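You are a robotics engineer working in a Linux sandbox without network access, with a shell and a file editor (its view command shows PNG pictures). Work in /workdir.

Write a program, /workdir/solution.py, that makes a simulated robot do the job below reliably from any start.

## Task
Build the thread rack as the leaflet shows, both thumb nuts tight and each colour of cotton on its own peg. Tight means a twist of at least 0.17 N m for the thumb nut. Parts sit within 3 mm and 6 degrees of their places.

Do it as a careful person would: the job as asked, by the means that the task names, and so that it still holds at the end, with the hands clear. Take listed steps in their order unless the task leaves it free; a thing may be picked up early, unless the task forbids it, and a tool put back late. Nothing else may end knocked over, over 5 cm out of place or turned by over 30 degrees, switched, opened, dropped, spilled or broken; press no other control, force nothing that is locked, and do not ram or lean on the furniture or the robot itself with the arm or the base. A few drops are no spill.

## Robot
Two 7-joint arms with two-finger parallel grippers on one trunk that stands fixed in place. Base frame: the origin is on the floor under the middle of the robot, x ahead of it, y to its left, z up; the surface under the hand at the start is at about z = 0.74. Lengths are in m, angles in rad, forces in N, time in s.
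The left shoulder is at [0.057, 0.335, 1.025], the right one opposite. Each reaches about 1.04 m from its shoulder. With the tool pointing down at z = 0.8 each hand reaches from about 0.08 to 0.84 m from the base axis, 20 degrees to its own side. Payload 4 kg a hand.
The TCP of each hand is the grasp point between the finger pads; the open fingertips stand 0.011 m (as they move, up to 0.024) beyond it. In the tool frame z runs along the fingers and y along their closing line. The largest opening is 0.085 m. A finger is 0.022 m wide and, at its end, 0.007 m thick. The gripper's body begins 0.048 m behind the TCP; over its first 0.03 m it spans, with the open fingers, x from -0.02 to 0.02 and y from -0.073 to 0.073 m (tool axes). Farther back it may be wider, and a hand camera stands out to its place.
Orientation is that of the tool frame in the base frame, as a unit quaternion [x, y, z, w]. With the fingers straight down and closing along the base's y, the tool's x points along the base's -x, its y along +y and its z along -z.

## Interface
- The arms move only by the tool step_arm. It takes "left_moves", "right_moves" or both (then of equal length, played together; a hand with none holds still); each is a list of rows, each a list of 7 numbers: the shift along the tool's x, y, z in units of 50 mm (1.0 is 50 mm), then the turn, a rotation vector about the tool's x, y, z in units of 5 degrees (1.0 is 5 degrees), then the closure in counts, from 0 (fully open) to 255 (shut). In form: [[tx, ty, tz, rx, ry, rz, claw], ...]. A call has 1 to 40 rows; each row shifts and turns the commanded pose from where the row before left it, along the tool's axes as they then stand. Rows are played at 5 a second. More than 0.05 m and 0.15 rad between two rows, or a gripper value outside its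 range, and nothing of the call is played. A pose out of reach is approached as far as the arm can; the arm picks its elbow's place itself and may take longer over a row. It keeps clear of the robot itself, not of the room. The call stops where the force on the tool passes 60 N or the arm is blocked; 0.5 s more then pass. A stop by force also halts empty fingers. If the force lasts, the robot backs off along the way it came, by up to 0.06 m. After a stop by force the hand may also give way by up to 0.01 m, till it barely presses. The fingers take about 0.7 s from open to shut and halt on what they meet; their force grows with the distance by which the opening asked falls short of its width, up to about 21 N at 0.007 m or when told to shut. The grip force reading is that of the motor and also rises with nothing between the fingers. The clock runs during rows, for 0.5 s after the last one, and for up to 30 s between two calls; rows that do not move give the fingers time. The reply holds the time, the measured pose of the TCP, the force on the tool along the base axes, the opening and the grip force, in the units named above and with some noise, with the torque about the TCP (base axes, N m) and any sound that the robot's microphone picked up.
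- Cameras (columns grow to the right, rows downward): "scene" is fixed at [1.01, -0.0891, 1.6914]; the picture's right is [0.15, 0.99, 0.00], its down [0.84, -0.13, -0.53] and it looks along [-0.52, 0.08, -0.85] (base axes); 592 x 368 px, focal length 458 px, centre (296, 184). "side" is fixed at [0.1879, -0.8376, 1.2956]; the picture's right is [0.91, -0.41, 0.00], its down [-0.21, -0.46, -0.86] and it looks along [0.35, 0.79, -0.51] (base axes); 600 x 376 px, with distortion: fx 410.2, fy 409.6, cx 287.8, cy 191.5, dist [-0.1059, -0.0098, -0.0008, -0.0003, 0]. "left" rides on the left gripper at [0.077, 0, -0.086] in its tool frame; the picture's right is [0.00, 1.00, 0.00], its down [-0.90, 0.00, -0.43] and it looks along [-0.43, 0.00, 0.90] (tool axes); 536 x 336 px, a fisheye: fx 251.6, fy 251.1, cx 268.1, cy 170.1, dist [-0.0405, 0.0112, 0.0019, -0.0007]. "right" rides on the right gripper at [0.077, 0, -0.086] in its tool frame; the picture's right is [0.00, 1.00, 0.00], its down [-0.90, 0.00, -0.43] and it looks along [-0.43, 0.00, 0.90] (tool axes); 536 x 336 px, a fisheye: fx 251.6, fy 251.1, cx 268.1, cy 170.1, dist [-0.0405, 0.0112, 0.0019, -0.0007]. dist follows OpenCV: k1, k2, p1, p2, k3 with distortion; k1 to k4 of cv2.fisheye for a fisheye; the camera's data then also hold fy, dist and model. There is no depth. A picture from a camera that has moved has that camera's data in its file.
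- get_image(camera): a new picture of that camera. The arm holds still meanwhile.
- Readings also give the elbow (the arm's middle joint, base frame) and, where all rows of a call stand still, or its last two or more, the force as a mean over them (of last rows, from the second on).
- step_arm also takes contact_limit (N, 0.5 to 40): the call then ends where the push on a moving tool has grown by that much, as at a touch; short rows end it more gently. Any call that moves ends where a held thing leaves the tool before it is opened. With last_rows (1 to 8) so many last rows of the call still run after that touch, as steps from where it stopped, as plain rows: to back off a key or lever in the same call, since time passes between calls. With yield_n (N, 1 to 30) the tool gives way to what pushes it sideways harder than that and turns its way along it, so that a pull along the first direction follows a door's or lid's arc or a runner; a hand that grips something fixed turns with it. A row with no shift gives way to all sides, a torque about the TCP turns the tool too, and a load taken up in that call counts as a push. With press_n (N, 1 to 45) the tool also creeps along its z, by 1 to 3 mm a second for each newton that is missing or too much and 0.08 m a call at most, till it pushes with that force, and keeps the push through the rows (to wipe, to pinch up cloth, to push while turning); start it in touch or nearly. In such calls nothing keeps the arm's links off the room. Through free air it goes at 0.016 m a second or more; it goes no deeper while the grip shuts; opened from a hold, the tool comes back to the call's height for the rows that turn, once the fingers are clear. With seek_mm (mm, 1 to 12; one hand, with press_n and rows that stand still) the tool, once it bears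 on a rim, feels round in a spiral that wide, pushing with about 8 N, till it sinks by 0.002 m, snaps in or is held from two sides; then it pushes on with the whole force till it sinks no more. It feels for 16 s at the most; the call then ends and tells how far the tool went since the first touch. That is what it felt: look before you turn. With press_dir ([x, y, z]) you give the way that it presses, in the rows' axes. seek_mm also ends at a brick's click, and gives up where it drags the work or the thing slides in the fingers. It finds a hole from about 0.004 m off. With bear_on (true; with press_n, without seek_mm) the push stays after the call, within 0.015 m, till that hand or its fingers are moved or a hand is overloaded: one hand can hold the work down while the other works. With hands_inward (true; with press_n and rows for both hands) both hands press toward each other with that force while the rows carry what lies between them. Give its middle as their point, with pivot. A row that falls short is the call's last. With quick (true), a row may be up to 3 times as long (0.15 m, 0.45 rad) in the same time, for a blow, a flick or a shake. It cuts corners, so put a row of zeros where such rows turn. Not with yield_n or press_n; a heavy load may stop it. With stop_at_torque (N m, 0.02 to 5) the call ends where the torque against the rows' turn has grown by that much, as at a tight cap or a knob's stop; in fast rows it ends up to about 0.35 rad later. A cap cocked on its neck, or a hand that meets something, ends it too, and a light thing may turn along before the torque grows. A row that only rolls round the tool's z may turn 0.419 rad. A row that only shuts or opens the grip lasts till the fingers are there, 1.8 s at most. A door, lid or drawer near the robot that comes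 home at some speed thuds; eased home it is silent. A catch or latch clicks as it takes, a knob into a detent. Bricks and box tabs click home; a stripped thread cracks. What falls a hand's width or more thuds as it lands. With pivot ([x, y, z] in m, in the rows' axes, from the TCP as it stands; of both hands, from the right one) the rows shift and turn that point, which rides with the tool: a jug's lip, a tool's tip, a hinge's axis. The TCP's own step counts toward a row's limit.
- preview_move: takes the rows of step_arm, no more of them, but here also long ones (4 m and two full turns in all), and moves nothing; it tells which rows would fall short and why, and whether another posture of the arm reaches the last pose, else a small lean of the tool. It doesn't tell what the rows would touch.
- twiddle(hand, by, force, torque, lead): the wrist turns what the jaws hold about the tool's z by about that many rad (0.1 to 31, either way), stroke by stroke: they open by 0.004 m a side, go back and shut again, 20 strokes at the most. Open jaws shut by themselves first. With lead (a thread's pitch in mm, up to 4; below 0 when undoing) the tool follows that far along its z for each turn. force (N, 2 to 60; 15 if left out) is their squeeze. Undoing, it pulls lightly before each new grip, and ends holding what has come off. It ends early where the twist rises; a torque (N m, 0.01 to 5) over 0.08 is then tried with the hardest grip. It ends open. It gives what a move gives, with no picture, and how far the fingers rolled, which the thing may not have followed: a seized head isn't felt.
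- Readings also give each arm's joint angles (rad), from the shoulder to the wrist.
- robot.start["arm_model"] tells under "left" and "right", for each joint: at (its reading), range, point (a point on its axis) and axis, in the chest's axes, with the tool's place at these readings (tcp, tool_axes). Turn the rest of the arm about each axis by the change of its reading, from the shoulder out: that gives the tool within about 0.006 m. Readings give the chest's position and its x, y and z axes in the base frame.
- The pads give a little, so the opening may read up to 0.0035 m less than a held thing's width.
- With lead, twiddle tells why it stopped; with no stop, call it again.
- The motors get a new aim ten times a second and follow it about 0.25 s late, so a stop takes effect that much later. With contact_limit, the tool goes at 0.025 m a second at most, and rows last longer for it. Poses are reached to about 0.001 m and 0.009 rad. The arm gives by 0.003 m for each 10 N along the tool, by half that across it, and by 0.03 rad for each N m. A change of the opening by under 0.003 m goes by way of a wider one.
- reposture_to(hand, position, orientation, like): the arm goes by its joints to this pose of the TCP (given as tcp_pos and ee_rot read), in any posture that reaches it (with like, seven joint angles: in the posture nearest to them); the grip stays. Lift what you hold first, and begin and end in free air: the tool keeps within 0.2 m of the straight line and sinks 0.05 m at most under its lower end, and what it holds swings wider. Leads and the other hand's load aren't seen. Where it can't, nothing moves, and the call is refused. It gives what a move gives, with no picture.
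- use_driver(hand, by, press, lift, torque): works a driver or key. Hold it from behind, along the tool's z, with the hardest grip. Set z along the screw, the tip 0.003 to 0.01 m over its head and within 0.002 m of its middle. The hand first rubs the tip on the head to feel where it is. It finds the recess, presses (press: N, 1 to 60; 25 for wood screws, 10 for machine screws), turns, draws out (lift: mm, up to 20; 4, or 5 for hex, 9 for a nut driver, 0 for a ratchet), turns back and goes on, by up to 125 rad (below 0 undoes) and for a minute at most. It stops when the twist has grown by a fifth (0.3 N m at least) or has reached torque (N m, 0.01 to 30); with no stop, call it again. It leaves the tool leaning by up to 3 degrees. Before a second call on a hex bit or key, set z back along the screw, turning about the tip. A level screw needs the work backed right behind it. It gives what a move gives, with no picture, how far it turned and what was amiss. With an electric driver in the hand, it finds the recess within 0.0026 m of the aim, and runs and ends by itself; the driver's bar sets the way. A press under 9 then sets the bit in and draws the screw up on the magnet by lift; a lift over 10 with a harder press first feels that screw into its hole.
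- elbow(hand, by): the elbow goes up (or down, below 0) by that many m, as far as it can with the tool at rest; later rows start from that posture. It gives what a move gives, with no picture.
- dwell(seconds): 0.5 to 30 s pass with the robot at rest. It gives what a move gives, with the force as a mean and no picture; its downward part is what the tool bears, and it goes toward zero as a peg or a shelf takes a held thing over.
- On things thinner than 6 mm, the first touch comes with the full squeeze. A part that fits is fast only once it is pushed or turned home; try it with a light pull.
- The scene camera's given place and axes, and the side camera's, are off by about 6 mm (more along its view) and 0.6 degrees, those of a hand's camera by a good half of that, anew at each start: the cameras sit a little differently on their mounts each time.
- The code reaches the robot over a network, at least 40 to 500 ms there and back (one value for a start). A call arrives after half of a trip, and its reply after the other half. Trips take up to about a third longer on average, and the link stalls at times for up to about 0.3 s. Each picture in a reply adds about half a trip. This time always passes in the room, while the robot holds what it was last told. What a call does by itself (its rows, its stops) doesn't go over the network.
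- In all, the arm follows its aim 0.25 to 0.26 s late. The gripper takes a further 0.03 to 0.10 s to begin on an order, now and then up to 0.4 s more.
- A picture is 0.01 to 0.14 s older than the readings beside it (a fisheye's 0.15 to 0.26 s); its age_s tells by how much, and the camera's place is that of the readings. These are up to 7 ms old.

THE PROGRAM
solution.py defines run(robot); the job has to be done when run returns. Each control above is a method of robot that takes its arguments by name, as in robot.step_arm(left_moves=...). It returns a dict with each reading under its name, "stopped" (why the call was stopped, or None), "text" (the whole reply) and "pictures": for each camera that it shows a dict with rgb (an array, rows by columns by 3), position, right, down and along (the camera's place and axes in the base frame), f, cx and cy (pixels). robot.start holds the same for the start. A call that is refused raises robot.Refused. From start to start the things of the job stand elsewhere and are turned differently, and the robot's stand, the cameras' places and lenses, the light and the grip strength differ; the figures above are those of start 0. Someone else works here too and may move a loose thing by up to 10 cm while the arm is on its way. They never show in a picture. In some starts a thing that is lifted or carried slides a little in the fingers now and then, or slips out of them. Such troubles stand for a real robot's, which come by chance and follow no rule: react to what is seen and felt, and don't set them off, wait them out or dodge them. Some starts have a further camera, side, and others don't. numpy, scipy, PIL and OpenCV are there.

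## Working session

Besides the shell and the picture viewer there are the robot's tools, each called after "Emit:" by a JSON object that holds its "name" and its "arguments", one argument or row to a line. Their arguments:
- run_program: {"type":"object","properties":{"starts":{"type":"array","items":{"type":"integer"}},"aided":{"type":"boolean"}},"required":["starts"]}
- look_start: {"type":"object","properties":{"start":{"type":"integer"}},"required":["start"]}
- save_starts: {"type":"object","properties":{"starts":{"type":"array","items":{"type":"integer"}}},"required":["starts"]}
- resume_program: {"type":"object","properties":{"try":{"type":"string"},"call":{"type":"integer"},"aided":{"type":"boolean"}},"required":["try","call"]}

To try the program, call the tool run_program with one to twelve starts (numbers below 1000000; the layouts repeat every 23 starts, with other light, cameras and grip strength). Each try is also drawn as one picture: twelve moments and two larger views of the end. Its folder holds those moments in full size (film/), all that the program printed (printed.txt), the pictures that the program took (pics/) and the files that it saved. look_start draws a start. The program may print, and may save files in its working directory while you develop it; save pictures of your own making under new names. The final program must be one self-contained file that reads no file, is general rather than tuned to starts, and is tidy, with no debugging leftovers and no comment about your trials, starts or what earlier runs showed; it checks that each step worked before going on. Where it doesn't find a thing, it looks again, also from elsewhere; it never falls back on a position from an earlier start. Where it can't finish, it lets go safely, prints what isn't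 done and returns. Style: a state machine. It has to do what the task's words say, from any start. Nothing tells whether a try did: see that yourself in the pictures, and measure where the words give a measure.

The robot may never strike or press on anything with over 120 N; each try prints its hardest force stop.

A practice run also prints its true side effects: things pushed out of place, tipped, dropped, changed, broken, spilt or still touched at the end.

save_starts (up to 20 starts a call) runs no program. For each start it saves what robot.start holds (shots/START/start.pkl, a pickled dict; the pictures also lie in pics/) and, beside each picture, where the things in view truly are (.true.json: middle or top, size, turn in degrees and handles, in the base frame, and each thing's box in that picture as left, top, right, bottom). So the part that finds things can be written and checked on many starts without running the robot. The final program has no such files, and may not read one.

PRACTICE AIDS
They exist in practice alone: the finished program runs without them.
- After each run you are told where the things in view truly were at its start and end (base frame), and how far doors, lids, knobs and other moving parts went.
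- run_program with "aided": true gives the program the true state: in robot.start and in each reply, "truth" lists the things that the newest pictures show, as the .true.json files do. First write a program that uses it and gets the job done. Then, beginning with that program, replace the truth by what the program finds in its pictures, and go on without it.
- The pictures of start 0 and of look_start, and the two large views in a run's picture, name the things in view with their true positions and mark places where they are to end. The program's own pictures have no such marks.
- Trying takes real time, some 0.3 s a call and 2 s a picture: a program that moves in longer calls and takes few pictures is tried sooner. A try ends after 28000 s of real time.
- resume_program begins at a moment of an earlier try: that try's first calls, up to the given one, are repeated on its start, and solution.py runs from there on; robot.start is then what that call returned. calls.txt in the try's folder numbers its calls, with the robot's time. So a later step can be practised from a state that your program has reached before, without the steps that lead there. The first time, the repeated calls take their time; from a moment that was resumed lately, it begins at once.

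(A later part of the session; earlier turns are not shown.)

```bash
cd /workdir && cat src/70_handling*
```

```text
# ---------------------------------------------------------------- handling

TOUCH = 2.5


class Lost(Trouble):
    """A thing is not where it was thought to be."""

    def __init__(self, thing, why="is not where it was"):
        super().__init__(f"the {thing} {why}")
        self.thing = thing


STILL = leeway((1, 1, 1e-3), (1e-5, 1e-5, 0.015))


def confirm(thing, views, others):
    """Whether a loose thing is still about where it was; if so, its pose is brought up to date."""
    others = [other for other in others if other is not thing]
    still = fit(Thing(thing.shape, thing.pose), views, others, STILL, (3, 2))
    moved = fit(Thing(thing.shape, thing.pose), views, others, LEVEL)
    seen = moved if moved.score > still.score + 0.06 else still
    note("confirm", thing, still.score, moved.score, seen.seen, deviation(thing.pose, seen.pose, shape=thing.shape))  # DBG
    thing.seen = seen.seen
    if seen.score >= 0.28:
        thing.pose = seen.pose
    return seen.score >= 0.28


def clear_of(hand, grasp, thing):
    """The lowest pose over the grasp at which the open hand is well clear of the thing."""
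    poses = np.concatenate([hand.raised(backed_off(grasp)[None], lift) for lift in LIFTS[:8]])
    gaps, _ = hand.clearance(poses, hand.own_body(), Solids(thing.solids))
    return poses[np.argmax(np.where(np.isfinite(hand.strain(poses)), np.minimum(gaps, 0.012), -1))]


def approach(hand, grasp, jaws, thing):
    """Takes the open hand to just over the thing."""
    hand.get_ready()
    hand.rig.attempt, hand.claw = [(hand, grasp)], claw_for(jaws[1])
    hand.go(clear_of(hand, grasp, thing))


def reach_down(hand, grasp):
    """Lowers the open fingers round a thing; False if they meet something."""
    if not hand.is_at(backed_off(grasp), 8 * MM, 0.1):
        hand.go(backed_off(grasp))
    stopped = hand.follow([backed_off(grasp, 0.85 * HOVER), grasp], 5 * MM, contact_limit=4)
    note("down", stopped, deviation(grasp, hand.pose, grasp), hand.force)  # DBG
    for allowed in (1.5 * MM, 2.5 * MM):
        if not stopped and not hand.is_at(grasp, allowed, 10 * allowed):
            hand.aim = between(hand.aim, hand.pose, 0.5)
            stopped = hand.follow([grasp], MM, contact_limit=4)
            note("  homed", deviation(grasp, hand.pose, grasp), hand.force)  # DBG
    return hand.is_at(grasp, 3 * MM)


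def let_go(hand, jaws):
    """Opens the fingers and draws them back."""
    hand.set_opening(jaws[1])
    hand.load = None
    hand.follow([backed_off(hand.aim)], 8 * MM)


def is_gripping(hand, jaws):
    return -4 * MM < hand.opening - jaws[0] < 2 * MM


def take(move):
    """Takes up the thing; False if it has shifted so that the grasp must be chosen anew."""
    hand, thing, rig = move.hand, move.thing, move.hand.rig
    grip = inverse(thing.pose) @ move.grasp
    approach(hand, move.grasp, move.jaws, thing)
    if not confirm(thing, [hand.look()], rig.things):
        raise Lost(thing)
    grasp = thing.pose @ grip
    if gap(grasp, move.grasp)[0] > 4 * MM or gap(grasp, move.grasp)[1] > 0.15:
        return False
    reached = reach_down(hand, grasp)
    if reached:
        hand.shut()
    note("shut", hand.opening / MM, hand.force)  # DBG
    if not reached or not is_gripping(hand, move.jaws):
        let_go(hand, move.jaws)
        raise Lost(thing, "could not be grasped")
    stray = inverse(hand.pose) @ grasp
    hold = frame(stray[:3, 3] * [1, 0, 1]) @ turn(rotation_vector(stray) * Y) @ inverse(grip)
    hand.load = Load(thing, move.jaws, hold, hand.pose[2, :3])
    rig.things.remove(thing)
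    stopped = hand.follow([shifted(hand.aim, HOVER * Z)], 6 * MM)
    if stopped not in (None, SHORT) or not is_gripping(hand, move.jaws):
        raise Trouble(f"the {thing} did not come up")
    hand.look()
    return True


def attitude_for(hand, goal):
    """Which of the load's like attitudes at the goal suits the hand best, as it is held."""
    load = hand.load
    options = Options(hand, load.thing, goal, load.grips)
    if not len(agree(options)[0]):
        return None
    return inverse(goal) @ options.best(0) @ load.hold


def lower(hand, target):
    """Lowers the load till it touches; it is lifted again if that is too high, by a margin that grows with each failure."""
    hand.follow([shifted(target, height * MM * Z) for height in (30, 4, -8)], np.array([4, 4, 1]) * MM, contact_limit=TOUCH)
    note("lower", deviation(target, hand.pose), hand.force, hand.reading("torque") * 100)  # DBG
    if not is_gripping(hand, hand.load.jaws):
        raise Trouble(f"the {hand.load.thing} has left the fingers")
    if hand.pose[2, 3] - target[2, 3] > 5 * MM * (1 + len(hand.rig.shunned)):
        hand.rise(hand.pose[2, 3] + HOVER)
        raise Trouble(f"something is in the way under the {hand.load.thing}")


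def release(hand):
    """Leaves the load where it is, and returns a view of it from above."""
    thing, jaws, grasp = hand.load.thing, hand.load.jaws, hand.pose
    thing.pose = grasp @ hand.load.hold
    hand.rig.things.append(thing)
    let_go(hand, jaws)
    clear = clear_of(hand, grasp, thing)
    if not hand.is_at(clear, 8 * MM, 0.1):
        hand.go(clear)
    return hand.look()


def nearest_rest(hand):
    """The nearest resting place at which the hand can leave its load, or else the place that it came from."""
    load = hand.load
    places = resting_places(hand.rig, load.thing)
    places = places[np.argsort(np.linalg.norm(places[:, :3, 3] - hand.pose[:3, 3], axis=1))[:900:3]]
    cost = ease(hand, load.thing, places, load.grips) + 5 * np.linalg.norm(places[:, :3, 3] - hand.pose[:3, 3], axis=1)
    return next((place for place in places[np.argsort(cost)[:40]] if attitude_for(hand, place) is not None), load.origin)


def set_down(hand, place):
    """Sets the load down at a resting place."""
    thing, attitude = hand.load.thing, attitude_for(hand, place)
    pose = place if attitude is None else place @ attitude
    hand.rig.attempt = [(hand, pose @ inverse(hand.load.hold))]
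    hand.go(hand.raised((pose @ inverse(hand.load.hold))[None], 0.04)[0])
    hand.look()
    lower(hand, pose @ inverse(hand.load.hold))
    view = release(hand)
    thing.pose = pose
    if not confirm(thing, [view], hand.rig.things):
        raise Lost(thing)


# ---------------------------------------------------------------- the rack

# How far a part may sit from where it was last seen: millimetres and radians in its own axes.
PLAY = {SIDE: ((0.5, 0.5, 0.03), (0.0003, 0.008, 0.004)), RAIL: ((1, 0.7, 0.05), (0.002, 0.0005, 0.006)),
        BAR: ((1.5, 0.7, 0.05), (0.002, 0.0005, 0.006)), REEL: ((1, 1, 0.2), (0.02, 0.02, 0.01)),
        NUT: ((1, 1, 0.05), (0.01, 0.01, 0.01))}
SEATING = ((2, 2, 4), (0.04, 0.04, 0.02))


class Rack:
    """The steps of the leaflet, and the parts that stand so far."""

    def __init__(self, rig):
        self.rig, self.steps, self.views = rig, leaflet_steps(), []

    @property
    def base(self):
        return self.steps[0].part

    def remember(self, step):
        step.seat = inverse(self.base.pose) @ step.part.pose

    def refit(self, step):
        """Fits a part anew, starting from where it was last remembered, so that errors do not add up."""
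        part = step.part
        riders = [other.part for other in self.steps if other.part and other.below == (step,)]
        change = self.base.pose @ step.seat @ inverse(part.pose)
        for thing in (part, *riders):
            thing.pose = change @ thing.pose
        before = part.pose  # DBG
        fit(part, self.views, self.rig.things, leeway(*PLAY[step.shape], part.pose, part.centre), (3, 2), riders)
        note("  refit", step.name, part.score, part.seen, deviation(before, part.pose, before), "off", step.misses(part.pose).ravel() / MM)  # DBG

    def locate(self, views, step):
        """Finds the rack as a whole in the views, and then the parts that this step rests on."""
        self.views = views
        base, *riders = parts = [other.part for other in self.steps if other.part]
        before = [part.pose for part in parts]
        fit(base, views, self.rig.things, leeway((3, 3, 1e-3), (1e-5, 1e-5, 0.02)), riders=riders)
        note("locate", base.score, base.seen, deviation(before[0], base.pose, shape=BASE))  # DBG
        if base.score < 0.28:
            for part, pose in zip(parts, before):
                part.pose = pose
            raise Lost(base)
        for below in step.below:
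            if below.part is not base:
                self.refit(below)

    def sits(self, step, least):
        """Whether the newest views show the step's part in its place, with at least this score."""
        part = step.part
        self.refit(step)
        astray = fit(Thing(part.shape, part.pose), self.views, [other for other in self.rig.things if other is not part],
                     leeway(*SEATING, part.pose, part.centre))
        note("  astray", astray.score, step.misses(astray.pose).ravel() / MM)  # DBG
        if astray.score > part.score + 0.06 and not step.is_met_by(astray.pose):
            return False
        if part.score < least or not (step.is_met_by(part.pose) or step.is_met_by(astray.pose)):
            return False
        self.remember(step)
        return True

    def accept(self, step, thing, views, least):
        """Counts the thing as part of the rack if the views show it in its place; a nut may still stand high."""
        self.locate(views, step)
        before, step.part = thing.pose, thing
        thing.pose = step.goal @ frame((step.shape is NUT) * np.clip(step.misses(before)[0, 2], 0, NUT_TRAVEL) * Z)
        self.remember(step)
        thing.placed = self.sits(step, least)
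        if not thing.placed:
            step.part, thing.pose = None, before
        return thing.placed

    def review(self, views):
        """Brings every part's pose up to date; returns the steps whose parts are plainly out of place."""
        self.locate(views, self.steps[0])
        return [step for step in self.steps[1:] if step.part and not self.sits(step, 0.28) and step.part.seen > 80]

    def stands_high(self, step):
        """Whether the newest views show the step's nut well above its seat."""
        others = [other for other in self.rig.things if other is not step.part]
        low, high = (fit(Thing(NUT, shifted(step.part.pose, height * Z)), self.views, others, LEVEL, (3, 2))
                     for height in (0, 0.8 * NUT_TRAVEL))
        note("  high", step.name, low.score, high.score, low.seen)  # DBG
        return high.score > low.score + 0.08


class Fitting:
    """Feels a load into its place, end by end, with light pecks where the opening is likeliest to be."""

    OVER, STROKE, CAUGHT, PECKS = 3 * MM, 9 * MM, 2.5 * MM, 12
    GRID = np.stack(np.meshgrid(*[np.arange(-4, 4.1, 0.25)] * 2, indexing="ij"), axis=-1)

    def __init__(self, rack, hand, step):
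        self.rack, self.hand, self.step, self.joint = rack, hand, step, JOINTS[step.shape]
        self.attitude, self.depth = attitude_for(hand, step.goal), self.joint.depth * MM
        if self.attitude is None:
            raise Trouble(f"the {step.name} cannot go into its place as it is held")
        hand.rig.attempt = [(hand, step.goal @ self.attitude @ inverse(hand.load.hold))]
        near_camera = (self.attitude @ inverse(hand.load.hold) @ frame(0.01 * X))[:3, 3]
        self.order = np.argsort(np.linalg.norm(self.joint.ends * MM - near_camera, axis=1))
        self.ends = self.joint.ends[self.order] * MM
        self.along = unit(self.ends[-1] - self.ends[0])
        spread = np.sum(self.GRID ** 2, axis=-1)
        self.beliefs = [np.exp(-spread / 1.3) + 0.05 * np.exp(-spread / 6) for _ in self.ends]

    def tool_pose(self, offsets):
        """The tool's pose at which the ends stand so far from their places."""
        ends = self.ends + offsets
        tilted = frame(ends[0]) @ turn(np.cross(self.along, unit(ends[-1] - ends[0]))) @ frame(-self.ends[0])
        return self.step.goal @ tilted @ self.attitude @ inverse(self.hand.load.hold)

    def at_heights(self, offsets, heights):
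        return self.tool_pose(np.c_[offsets[:, :2], np.broadcast_to(heights, len(offsets))])

    def look(self):
        """Where the ends stand, by a new picture."""
        hand = self.hand
        if not is_gripping(hand, hand.load.jaws):
            raise Trouble(f"the {hand.load.thing} has left the fingers")
        self.rack.locate([*self.rack.views[-1:], hand.look()], self.step)
        return self.step.misses(hand.load.thing.pose)[self.order]

    def hover(self):
        """Brings the load to just over its place, the first end lowest."""
        hand, level, self.rack.views = self.hand, 0 * self.ends, []
        heights = self.depth + self.STROKE * np.arange(len(self.ends))
        hand.go(hand.raised(self.at_heights(level, heights)[None], 0.03)[0])
        self.look()
        hand.follow([self.at_heights(level, heights + 8 * MM)], 5 * MM, contact_limit=TOUCH)
        return self.look()

    def peck(self, end, offsets):
        """Tries to get this end in, while the ends before it stay in; returns where they all stand then."""
        hand, window, belief = self.hand, np.array(self.joint.windows[end]), self.beliefs[end]
        inset = self.joint.insets[end] * MM * self.along * (1 if end == 0 else -1)
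        chance = ndimage.gaussian_filter(belief, 0.6 * window / 0.25, mode="constant")
        aims = offsets.copy()
        aims[end:] = inset + np.r_[self.GRID.reshape(-1, 2)[chance.argmax()], 0] * MM
        aims += ((aims[end] - aims) @ self.along)[:, None] * self.along
        over = self.depth + self.OVER + self.STROKE * np.maximum(np.arange(len(aims)) - end, -1)
        hand.follow([self.at_heights(offsets, over), self.at_heights(aims, over)], 2 * MM, contact_limit=10)
        stopped = hand.follow([self.at_heights(aims, over - self.STROKE * (np.arange(len(aims)) >= end))], 0.8 * MM,
                              contact_limit=5 if len(aims) == 1 else 3)
        offsets = self.look()
        note("PECK", self.step.name, end, aims[end, :2] / MM, "->", offsets.ravel() / MM, "stop" if stopped else "free", hand.force)  # DBG
        if self.outside(offsets)[end]:
            belief *= 1 - 0.9 * np.exp(-np.sum(((self.GRID - (offsets[end] - inset)[:2] / MM) / window) ** 2, axis=-1) ** 2)
        return offsets

    def outside(self, offsets):
        """Which ends are not in: one that is barely below its rim counts only if it is near its place."""
        sunk, astray = self.depth - offsets[:, 2], np.abs(offsets[:, :2]) / MM > np.array(self.joint.windows[:len(offsets)]) + 1.2
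        return (sunk < self.CAUGHT) | (sunk < 1.7 * self.CAUGHT) & astray.any(axis=1)

    def push(self, offsets):
        """Pushes the load straight down to its seat; returns where its ends stand then."""
        self.hand.follow([self.at_heights(offsets, height) for height in (min(offsets[:, 2].min(), 3 * MM), -1.5 * MM)],
                         np.array([3 * MM, MM]), contact_limit=8)
        offsets = self.look()
        note("HOME", self.step.name, offsets.ravel() / MM, self.hand.force)  # DBG
        return offsets

    def feel_thread(self, offsets):
        """Lowers a nut till it rests on the start of its thread."""
        self.hand.follow([self.at_heights(offsets, MM)], 0.8 * MM, contact_limit=4)
        height = self.step.misses(self.hand.pose @ self.hand.load.hold)[0, 2]
        note("THREAD", height / MM, self.hand.force)  # DBG
        if height < 3 * MM:
            raise Trouble(f"the {self.step.name} is not on its stud")

    def run(self):
        offsets, pushes = self.hover(), 0
        for _ in range(self.PECKS * len(self.ends)):
            if self.outside(offsets).any():
                offsets = self.peck(np.argmax(self.outside(offsets)), offsets)
            elif self.step.shape is NUT:
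                return self.feel_thread(offsets)
            elif offsets[:, 2].max() > (2 + pushes) * MM:
                offsets, pushes = self.push(offsets), pushes + 1
            else:
                return None
        raise Trouble(f"the {self.step.name} did not go into its place")


# ---------------------------------------------------------------- screwing

NUT_JAWS, THREAD = np.array([26, 35]) * MM, 1 * MM
SNUG, FIRM, TIGHT = 0.15, 0.2, 0.27


@dataclass
class Stroke:
    """A clockwise turn of a hand round the stud: its grip on the nut, and the angles that it passes."""
    cost: float
    hand: Hand
    step: Step
    grip: np.ndarray
    angles: np.ndarray

    def poses(self, angles):
        """The tool's poses at these angles, going down with the thread."""
        centre = self.step.part.pose[:3, 3]
        return [level_frame(centre + THREAD * (angle - self.angles[0]) / (2 * np.pi) * Z, angle) @ self.grip for angle in angles]

    def sink(self, by):
        """Notes that the nut has gone down its thread, at most to its seat."""
        nut = self.step.part
        nut.pose = shifted(nut.pose, -min(by, self.step.misses(nut.pose)[0, 2]) * Z)

    def reached(self):
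        """The angle at which the hand stands."""
        middle = self.angles.mean()
        return middle + wrapped(yaw_of(self.hand.pose @ inverse(self.grip)) - middle)

    @property
    def brisk(self):
        """How fast the hand may turn: fastest where only its wrist rolls."""
        return dict(turning=0.38, quick=True) if tilt_of(self.grip) > 3.1 else {}

    def turn_nut(self, opening, torque, angles, **pace):
        """Grips the nut and turns it; returns the angle turned, and whether the torque ended the stroke."""
        hand = self.hand
        hand.claw = claw_for(opening)
        stopped = hand.follow(self.poses(angles[1:]), rest=0, wait=1, stop_at_torque=torque, **pace)
        note("turned", torque, stopped and stopped[:90], hand.opening / MM, hand.force, hand.reading("torque") * 100, np.degrees(self.angles[0] - self.reached()), hand.rig.reply.get("sound"))  # DBG
        if not is_gripping(hand, NUT_JAWS) or stopped and "torque" not in stopped:
            raise Trouble(f"the {self.step.name} could not be turned: {stopped or 'it is not between the fingers'}")
        return self.angles[0] - self.reached(), bool(stopped)

    def twists(self):
        """Turns the nut on in short steps with the hardest grip, and yields the twist that stays after each."""
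        hand = self.hand
        while True:
            self.swing_back()
            hand.shut()
            for angle in np.arange(self.angles[0], self.angles[-1], -0.1)[1:]:
                if hand.follow(self.poses([angle]), turning=0.04, rest=0) or not is_gripping(hand, NUT_JAWS):
                    raise Trouble(f"the fingers lost the {self.step.name}")
                note("TWIST", hand.reading("torque")[2], np.degrees(self.angles[0] - self.reached()), hand.opening / MM, hand.force, hand.reading("grip_force"))  # DBG
                yield hand.reading("torque")[2]

    def swing_back(self):
        hand = self.hand
        hand.claw = claw_for(NUT_JAWS[1])
        angles = np.linspace(self.reached(), self.angles[0], len(self.angles))
        if hand.follow(self.poses(angles), wait=1, **self.brisk):
            raise Trouble(f"the {hand.name} hand could not swing back")


def strokes_of(hand, step):
    """For each slant of the tool, the longest strokes that the hand can make round the step's stud."""
    grips = grips_of(NUT)
    grips = grips[grips.jaws[:, 1] > NUT_JAWS[1] - MM]
    slants = np.round(np.degrees(np.arctan2(grips.poses[:, 0, 2], -grips.poses[:, 2, 2])))
    grips = grips[np.concatenate([np.flatnonzero(slants == slant)[np.argsort(grips.costs[slants == slant])[:3]]
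                                  for slant in np.unique(slants[np.abs(slants) < 80])])]
    options = Options(hand, step.part, frame(step.goal[:3, 3]), grips)
    options.weigh(*np.nonzero(~options.exact), whole=True)
    for grip, hold, poses, costs in zip(grips.poses, grips.costs, options.poses, options.cost):
        rolls = hand.posture(poses)[2]
        for first in np.flatnonzero(np.isfinite(costs)):
            turns = (first - np.arange(NUT.turns)) % NUT.turns
            smooth = np.isfinite(costs[turns[1:]]) & (np.abs(np.diff(rolls[turns])) < 0.6)
            for count in range(2, 2 + int(np.cumprod(smooth).sum())):
                angles = (first - np.arange(count)) * 2 * np.pi / NUT.turns
                yield Stroke(hold + costs[turns[:count]].max() + 10 / np.ptp(angles), hand, step, grip, angles)
```

```bash
cd /workdir && cat src/60_grasps*
```

```text
# ---------------------------------------------------------------- choosing grasps

HOVER = 0.04


@dataclass
class Grips:
    """Ways to hold a shape: the tool's poses in its axes, the jaws (shut on it, and open round it) and their costs."""
    poses: np.ndarray
    jaws: np.ndarray
    costs: np.ndarray

    def __getitem__(self, chosen):
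        return Grips(self.poses[chosen], self.jaws[chosen], self.costs[chosen])


def pinches(shape, closing, width, faces, anchors, pitches, depths, asides=(0,), weight=0.1, extra=0, marks=()):
    """Holds across a pair of faces: the anchor lies so deep in the pads and so far aside of their middle.

    A hold costs more for a short bite, for a long lever, and for each of the marks that the camera does not show.
    """
    tip, sideways = fingertip(width * MM), np.cross(closing, -Z)
    face = np.vstack([apply(solid.pose, list(itertools.product(*[Shape.spread(half, 1.5 * MM) for half in solid.half])))
                      for solid in faces])
    hand = hand_balls(int(width + 12))
    for anchor, pitch, depth, aside in itertools.product(anchors, pitches, depths, asides):
        pose = frame_zx(np.array(anchor) * MM, -Z, sideways) @ turn(np.radians(pitch) * Y) \
            @ frame((aside * MM, 0, depth * MM - tip))
        local = (apply(inverse(pose), face + error * MM * sideways) for error in (-2, 2))
        patches = [points[(np.abs(points[:, 0]) < 10.5 * MM) & (np.abs(points[:, 2] - tip + 0.016) < 0.015)]
                   for points in local]
        bite = min(np.minimum(tip - patch[:, 2], 11 * MM - np.abs(patch[:, 0])).max(initial=0) for patch in patches)
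        if bite < 3 * MM or shape.body.distance(np.c_[apply(pose, hand[:, :3]), hand[:, 3]]).min() < 3 * MM:
            continue
        if shape.body.distance(as_balls(apply(pose, MOUNT[None, :3, 3]))).min() < 0.04:
            continue
        spread = max(min(np.sqrt(patch.var(axis=0).sum()) for patch in patches), 0.1 * MM)
        lever = np.linalg.norm((apply(pose, patches[0].mean(axis=0)) - shape.core.mean(axis=0))[:2])
        if lever * weight < 25 * spread:
            cost = 6 * MM / spread + lever * (weight / 11 / spread + 8) + 3 * np.exp((3 * MM - bite) / (2 * MM))
            sights = [unit(apply(inverse(pose @ MOUNT), mark)) for mark in marks]
            cost += sum(1.5 * (sight[1] < -0.52) for sight in sights)
            yield pose, np.array([width, max(width + 9, 24)]) * MM, cost + extra
            if width > 20 and shape is not SIDE:
                yield pose, np.array([width, width + 4.5]) * MM, cost + extra + 0.4


@functools.lru_cache(maxsize=None)
def grips_of(shape):
    def pitches(most):
        return range(-most, most + 1, 15)

    def plank(length, width, top, marks=()):
        return pinches(shape, Y, width, [box((-length, length), (0, 0), (0, top))],
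                       [(x, 0, top / 2) for x in (0, -22, 22, -44, 44, -70, 70)], pitches(60), range(-10, 7, 2),
                       weight=0.6, marks=marks)

    if shape is REEL:
        holds = pinches(REEL, Y, 26, [box((0, 0), (0, 0), (0, 40))], [(0, 0, 28)], pitches(120), (1, 5, 9, 14), (-5, 0, 5))
    elif shape is NUT:
        holds = pinches(NUT, Y, 26, [box((0, 0), (0, 0), NUT_HEAD)], [(0, 0, 12)], pitches(180)[1:], (0, 2, 4, 6, 9),
                        (-8.5, -7, -3.5, 0, 3.5, 7, 8.5))
    elif shape is RAIL:
        holds = list(plank(110, 34, RAIL_TOP))
        for closing, x in itertools.product((X, Y), PEGS[1:3]):
            holds += pinches(RAIL, closing, 5.6, [box((x, x), (0, 0), (RAIL_TOP, PEG_TOP - 3))], [(x, 0, 25)],
                             pitches(75), (4, 9), weight=0.6, extra=4)
    elif shape is BAR:
        holds = plank(114, 22, BAR_TOP, [np.array([x, 0, BAR_TOP]) * MM for x in (-SLOT_X, SLOT_X)])
    else:
        plates = [Solid(solid.pose, solid.half * [0, 1, 1]) for solid in SIDE.solids if not solid.round]
        anchors = [(0, -78, 24), (0, -55, 24), (0, -26, 46), (0, 0, 46), (0, 10, 52), (0, 26, 72), (0, 78, 60), (0, 78, 140)]
        post = [box((-5, 5), (78, 78), (104, 160))]
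        holds = [hold for way in (-1, 1) for hold in (
            *pinches(SIDE, way * X, 10, plates, anchors, pitches(90), (2, 7, 14), weight=1.3),
            *pinches(SIDE, way * Y, 24, post, [(0, 78, 135)], pitches(135), (-6, -3, 0, 3, 10), weight=2.0))]
        for way, skew in itertools.product((-1, 1), np.radians([-23, 23])):
            holds += pinches(SIDE, way * heading(np.pi / 2 + skew), round(24 * np.cos(skew) + 10 * abs(np.sin(skew))), post,
                             [(0, 78, 135)], (-85, -75, -60, 60, 75, 85), (8, 14), weight=2.0, extra=2 + 3 * abs(skew))
    return Grips(*(np.array(column) for column in zip(*holds)))


def backed_off(poses, by=HOVER):
    """The poses drawn back as nearly upward as the plane of the pads allows."""
    closing, poses = poses[..., :3, 1], poses.copy()
    poses[..., :3, 3] += by * unit(Z - closing[..., 2:] * closing)
    return poses


def awkwardness(hand, poses):
    """What it costs to work at the poses: the arm's strain, the tool's lean, and likeness to what has failed."""
    flat = poses.reshape(-1, 4, 4)
    upward = flat[:, 2, :3]
    lean = 0.8 * (1 + upward[:, 2]) + 0.6 * np.maximum(-upward[:, 0], 0) + np.abs(upward[:, 1])
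    cost = np.maximum(hand.strain(flat), hand.strain(backed_off(flat))) + lean
    for unlike in (flat - pose for owner, pose in hand.rig.shunned if owner is hand):
        cost += 4 * np.exp(-np.sum((unlike[:, :2, 3] / 0.03) ** 2, axis=1) - np.sum((unlike[:, :3, :3] / 0.6) ** 2, axis=(1, 2)))
    return np.where(np.abs(upward[:, 1]) < 0.7, cost, np.inf).reshape(poses.shape[:-2])


def crowding(hand, gaps):
    """What it costs to work with these gaps to other things; more after each failure."""
    narrow = 3 * (1 + 2 * len(hand.rig.shunned)) * np.exp(-np.abs(gaps) / (2.5 * MM))
    return np.where(gaps > MM, narrow + 0.5 * np.exp(-np.abs(gaps) / 0.015), np.inf)


class Options:
    """The poses with which a hand could hold a thing at one place; their costs are made exact only as needed."""

    def __init__(self, hand, thing, pose, grips):
        self.hand, self.grips, self.obstacles = hand, grips, hand.obstacles(thing)
        self.poses = pose @ thing.shape.symmetries @ grips.poses[:, None]
        self.awkward = awkwardness(hand, self.poses)
        self.cost, self.exact = self.awkward.copy(), np.isinf(self.awkward)
        self.weigh(*np.nonzero(~self.exact), whole=False)

    def weigh(self, rows, columns, whole):
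        spreads = self.grips.jaws[rows, 1]
        for spread in np.unique(spreads):
            chosen = rows[spreads == spread], columns[spreads == spread]
            poses, body = self.poses[chosen], self.hand.body(spread)
            if whole:
                gaps = np.min([*self.hand.clearance(poses, body, self.obstacles),
                               *self.hand.clearance(backed_off(poses, HOVER / 2), body, self.obstacles)], axis=0)
                for lift in LIFTS[:7:2]:
                    above = self.hand.raised(backed_off(poses), lift)
                    gaps = np.minimum(gaps, self.hand.clearance(above, body, self.obstacles)[0])
            else:
                tips = body[(body[:, 2] > body[:, 2].max() - 1e-6)]
                gaps = np.minimum(*self.hand.clearance(poses, tips, self.obstacles))
            self.cost[chosen] = self.awkward[chosen] + crowding(self.hand, gaps)
            self.exact[chosen] = whole | np.isinf(self.cost[chosen])

    def refine(self, rows):
        columns = np.argsort(self.cost[rows], axis=1)[:, :4]
        rows = np.broadcast_to(rows[:, None], columns.shape)
        vague = ~self.exact[rows, columns]
        self.weigh(rows[vague], columns[vague], whole=True)

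    def best(self, row):
        return self.poses[row, self.cost[row].argmin()]


def agree(*options, count=1):
    """The cheapest grips that suit all the options: their indices and their costs."""
    while True:
        total = options[0].grips.costs + sum(option.cost.min(axis=1) for option in options)
        order = np.argsort(total)[:count + 15]
        order = order[np.isfinite(total[order])]
        best = order[:count]
        if all(option.exact[best, option.cost[best].argmin(axis=1)].all() for option in options):
            return best, total[best]
        for option in options:
            option.refine(order)


@dataclass
class Move:
    """One carry of a thing: to its place in the rack, or to a stop on the way where it is taken anew."""
    cost: float
    hand: Hand
    thing: Thing
    grasp: np.ndarray
    jaws: np.ndarray
    stop: np.ndarray = None


def carry(hand, thing, start, goal, grips):
    """The best way to carry the thing from one pose to another in one hold, or None."""
    taking, leaving = Options(hand, thing, start, grips), Options(hand, thing, goal, grips)
    for row, cost in zip(*agree(taking, leaving)):
        return Move(cost + 0.5 * hand.is_parked, hand, thing, taking.best(row), grips.jaws[row])
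    return None


def cheapest(moves):
    return min((move for move in moves if move), key=lambda move: move.cost, default=None)


class Relief:
    """How high the table and the things on it stand: the least and the most within a finger's breadth of each point."""

    CELL, SPAN = 2 * MM, 0.8

    def __init__(self, rig, things):
        self.corner = rig.area.pose[:2, 3] - self.SPAN
        heights = np.zeros([int(2 * self.SPAN / self.CELL)] * 2, np.float32)
        blocks = [solid.corners() for thing in things for solid in thing.solids]
        for points in [rig.ground, *sorted(blocks, key=lambda points: points[:, 2].max())]:
            cv2.fillConvexPoly(heights, cv2.convexHull(self.cells(points)), float(points[:, 2].max()))
        self.least, self.most = ndimage.minimum_filter(heights, 7), ndimage.maximum_filter(heights, 11)

    def cells(self, points):
        return np.clip(np.round((points[..., :2] - self.corner) / self.CELL), 0, 2 * self.SPAN / self.CELL - 1).astype(np.int32)

    def bears(self, footprints, level, share):
        """Which footprints are clear of anything above the level, and rest on it with this share of their points."""
        column, row = np.moveaxis(self.cells(footprints), -1, 0)
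        return ((self.most[row, column] < level + 2 * MM).all(axis=1)
                & ((self.least[row, column] > level - 2 * MM).mean(axis=1) >= share))


def resting_places(rig, thing):
    """Poses in which the thing could be set down, upright or as it lies; a long one may bridge a gap."""
    shape, relief = thing.shape, Relief(rig, [other for other in rig.things if other is not thing])
    attitudes = lying(shape, UPRIGHT + ON_EDGE * (shape is NUT), [0])
    if (thing.pose @ shape.symmetries)[:, 2, 2].max() < 0.5:
        attitudes.append(thing.pose)
    spots, poses = np.array([frame(point * [1, 1, 0]) for point in raster(rig.area, 0.025)]), []
    for attitude, level in itertools.product(attitudes, TABLE + np.array(LEVELS) * MM):
        rest = shape.resting(shifted(attitude, -apply(attitude, shape.middle)), level)
        footprint = apply(rest, np.vstack([shape.edges[:, :3], shape.core])) * [1, 1, 0]
        footprint = np.unique(np.round(footprint / (4 * MM)), axis=0) * 4 * MM
        turns = shape.turns if abs(rest[2, 2]) > 0.9 else 1
        for yaw in yaw_of(rig.area.pose) + np.arange(0, 2 * np.pi / turns - 0.01, np.pi / 6):
            places = spots @ turn(yaw * Z)
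            footprints = footprint @ places[:, :3, :3].transpose(0, 2, 1) + places[:, None, :3, 3]
            poses += list(places[relief.bears(footprints, level, 0.75 if shape.size > 0.05 else 1)] @ rest)
    return np.array(poses).reshape(-1, 4, 4)


def ease(hand, thing, places, grips):
    """For each place about the least cost of holding the thing there in one of the grips."""
    result = np.full(len(places), np.inf)
    if not len(grips.costs):
        return result
    shape, obstacles, body = thing.shape, hand.obstacles(thing), hand.body(np.median(grips.jaws[:, 1]))
    holds, is_tip = shape.symmetries[::2 if shape.turns > 2 else 1] @ grips.poses[:, None], body[:, 2] > -0.02
    for index, place in enumerate(places):
        poses = place @ holds
        floor = np.where(is_tip, apply(place, shape.corners)[:, 2].min(), TABLE)
        spare = np.min(poses[..., 2, :3] @ body[:, :3].T - body[:, 3] - floor, axis=-1) + poses[..., 2, 3]
        rows, columns = np.nonzero(spare > MM)
        poses = poses[rows, columns]
        cost = awkwardness(hand, poses) + grips.costs[rows]
        best = np.argsort(cost)[:min(12, np.isfinite(cost).sum()):2]
        if len(best):
            result[index] = np.min(cost[best] + crowding(hand, hand.clearance(poses[best], body, obstacles)[0]))
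    return result


def workable(hand, thing, pose):
    """A choice of the grips that work at this pose."""
    grips = grips_of(thing.shape)
    rows, _ = agree(Options(hand, thing, pose, grips), count=150)
    return grips[rows]


def unfinished(place):
    """What a stop costs from which the thing cannot go straight to its goal: less the more nearly upright it is."""
    return 30 + 10 * tilt_of(place)


def by_way_of_a_stop(rig, thing, goal):
    """The best first move where the thing has to be set down and taken anew, or None."""
    taking, leaving = ({hand: grips for hand in rig.hands for grips in [workable(hand, thing, pose)] if len(grips.costs)}
                       for pose in (thing.pose, goal))
    if not taking or not leaving:
        return None
    everywhere = resting_places(rig, thing)
    remoteness = np.linalg.norm(everywhere[:, :3, 3] - rig.all(BASE)[0].centre, axis=1)
    everywhere = everywhere[np.argsort(remoteness * np.random.default_rng(0).random(len(everywhere)))]
    moves = []
    for batch in range(0, min(len(everywhere), 1200), 300):
        places = everywhere[batch:batch + 300]
        promise = np.zeros(len(places))
        for choice, most in ((taking, promise + np.inf), (leaving, np.array([unfinished(place) for place in places]))):
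            hopeful = np.isfinite(promise)
            promise[hopeful] += np.min([ease(hand, thing, places[hopeful], grips[::1 + len(grips.costs) // 50])
                                        for hand, grips in choice.items()] + [most[hopeful]], axis=0)
        for place in places[np.argsort(promise)[:min(10, np.isfinite(promise).sum())]]:
            first, second = (cheapest(carry(hand, thing, start, end, grips) for hand, grips in choice.items())
                             for choice, start, end in ((taking, thing.pose, place), (leaving, place, goal)))
            if first:
                first.stop = place
                first.cost += second.cost if second else unfinished(place)
                moves.append(first)
        if any(move.cost < 30 for move in moves):
            break
    return cheapest(moves)


def plan(rig, things, goals):
    """The best first move toward the first goal, or None; the things that are left must serve the later goals."""
    moves = [[cheapest(carry(hand, thing, thing.pose, goal, grips_of(thing.shape)) for hand in rig.hands) for thing in things]
             for goal in goals[:len(things)]]
    costs = np.array([[move.cost if move else 50 for move in row] for row in moves])
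    costs[1:] = np.minimum(costs[1:], 15)
    direct = moves[0][linear_sum_assignment(costs)[1][0]]
    if direct and direct.cost < 11:
        return direct
    return cheapest([direct, *(by_way_of_a_stop(rig, thing, goals[0]) for thing in things)])
```

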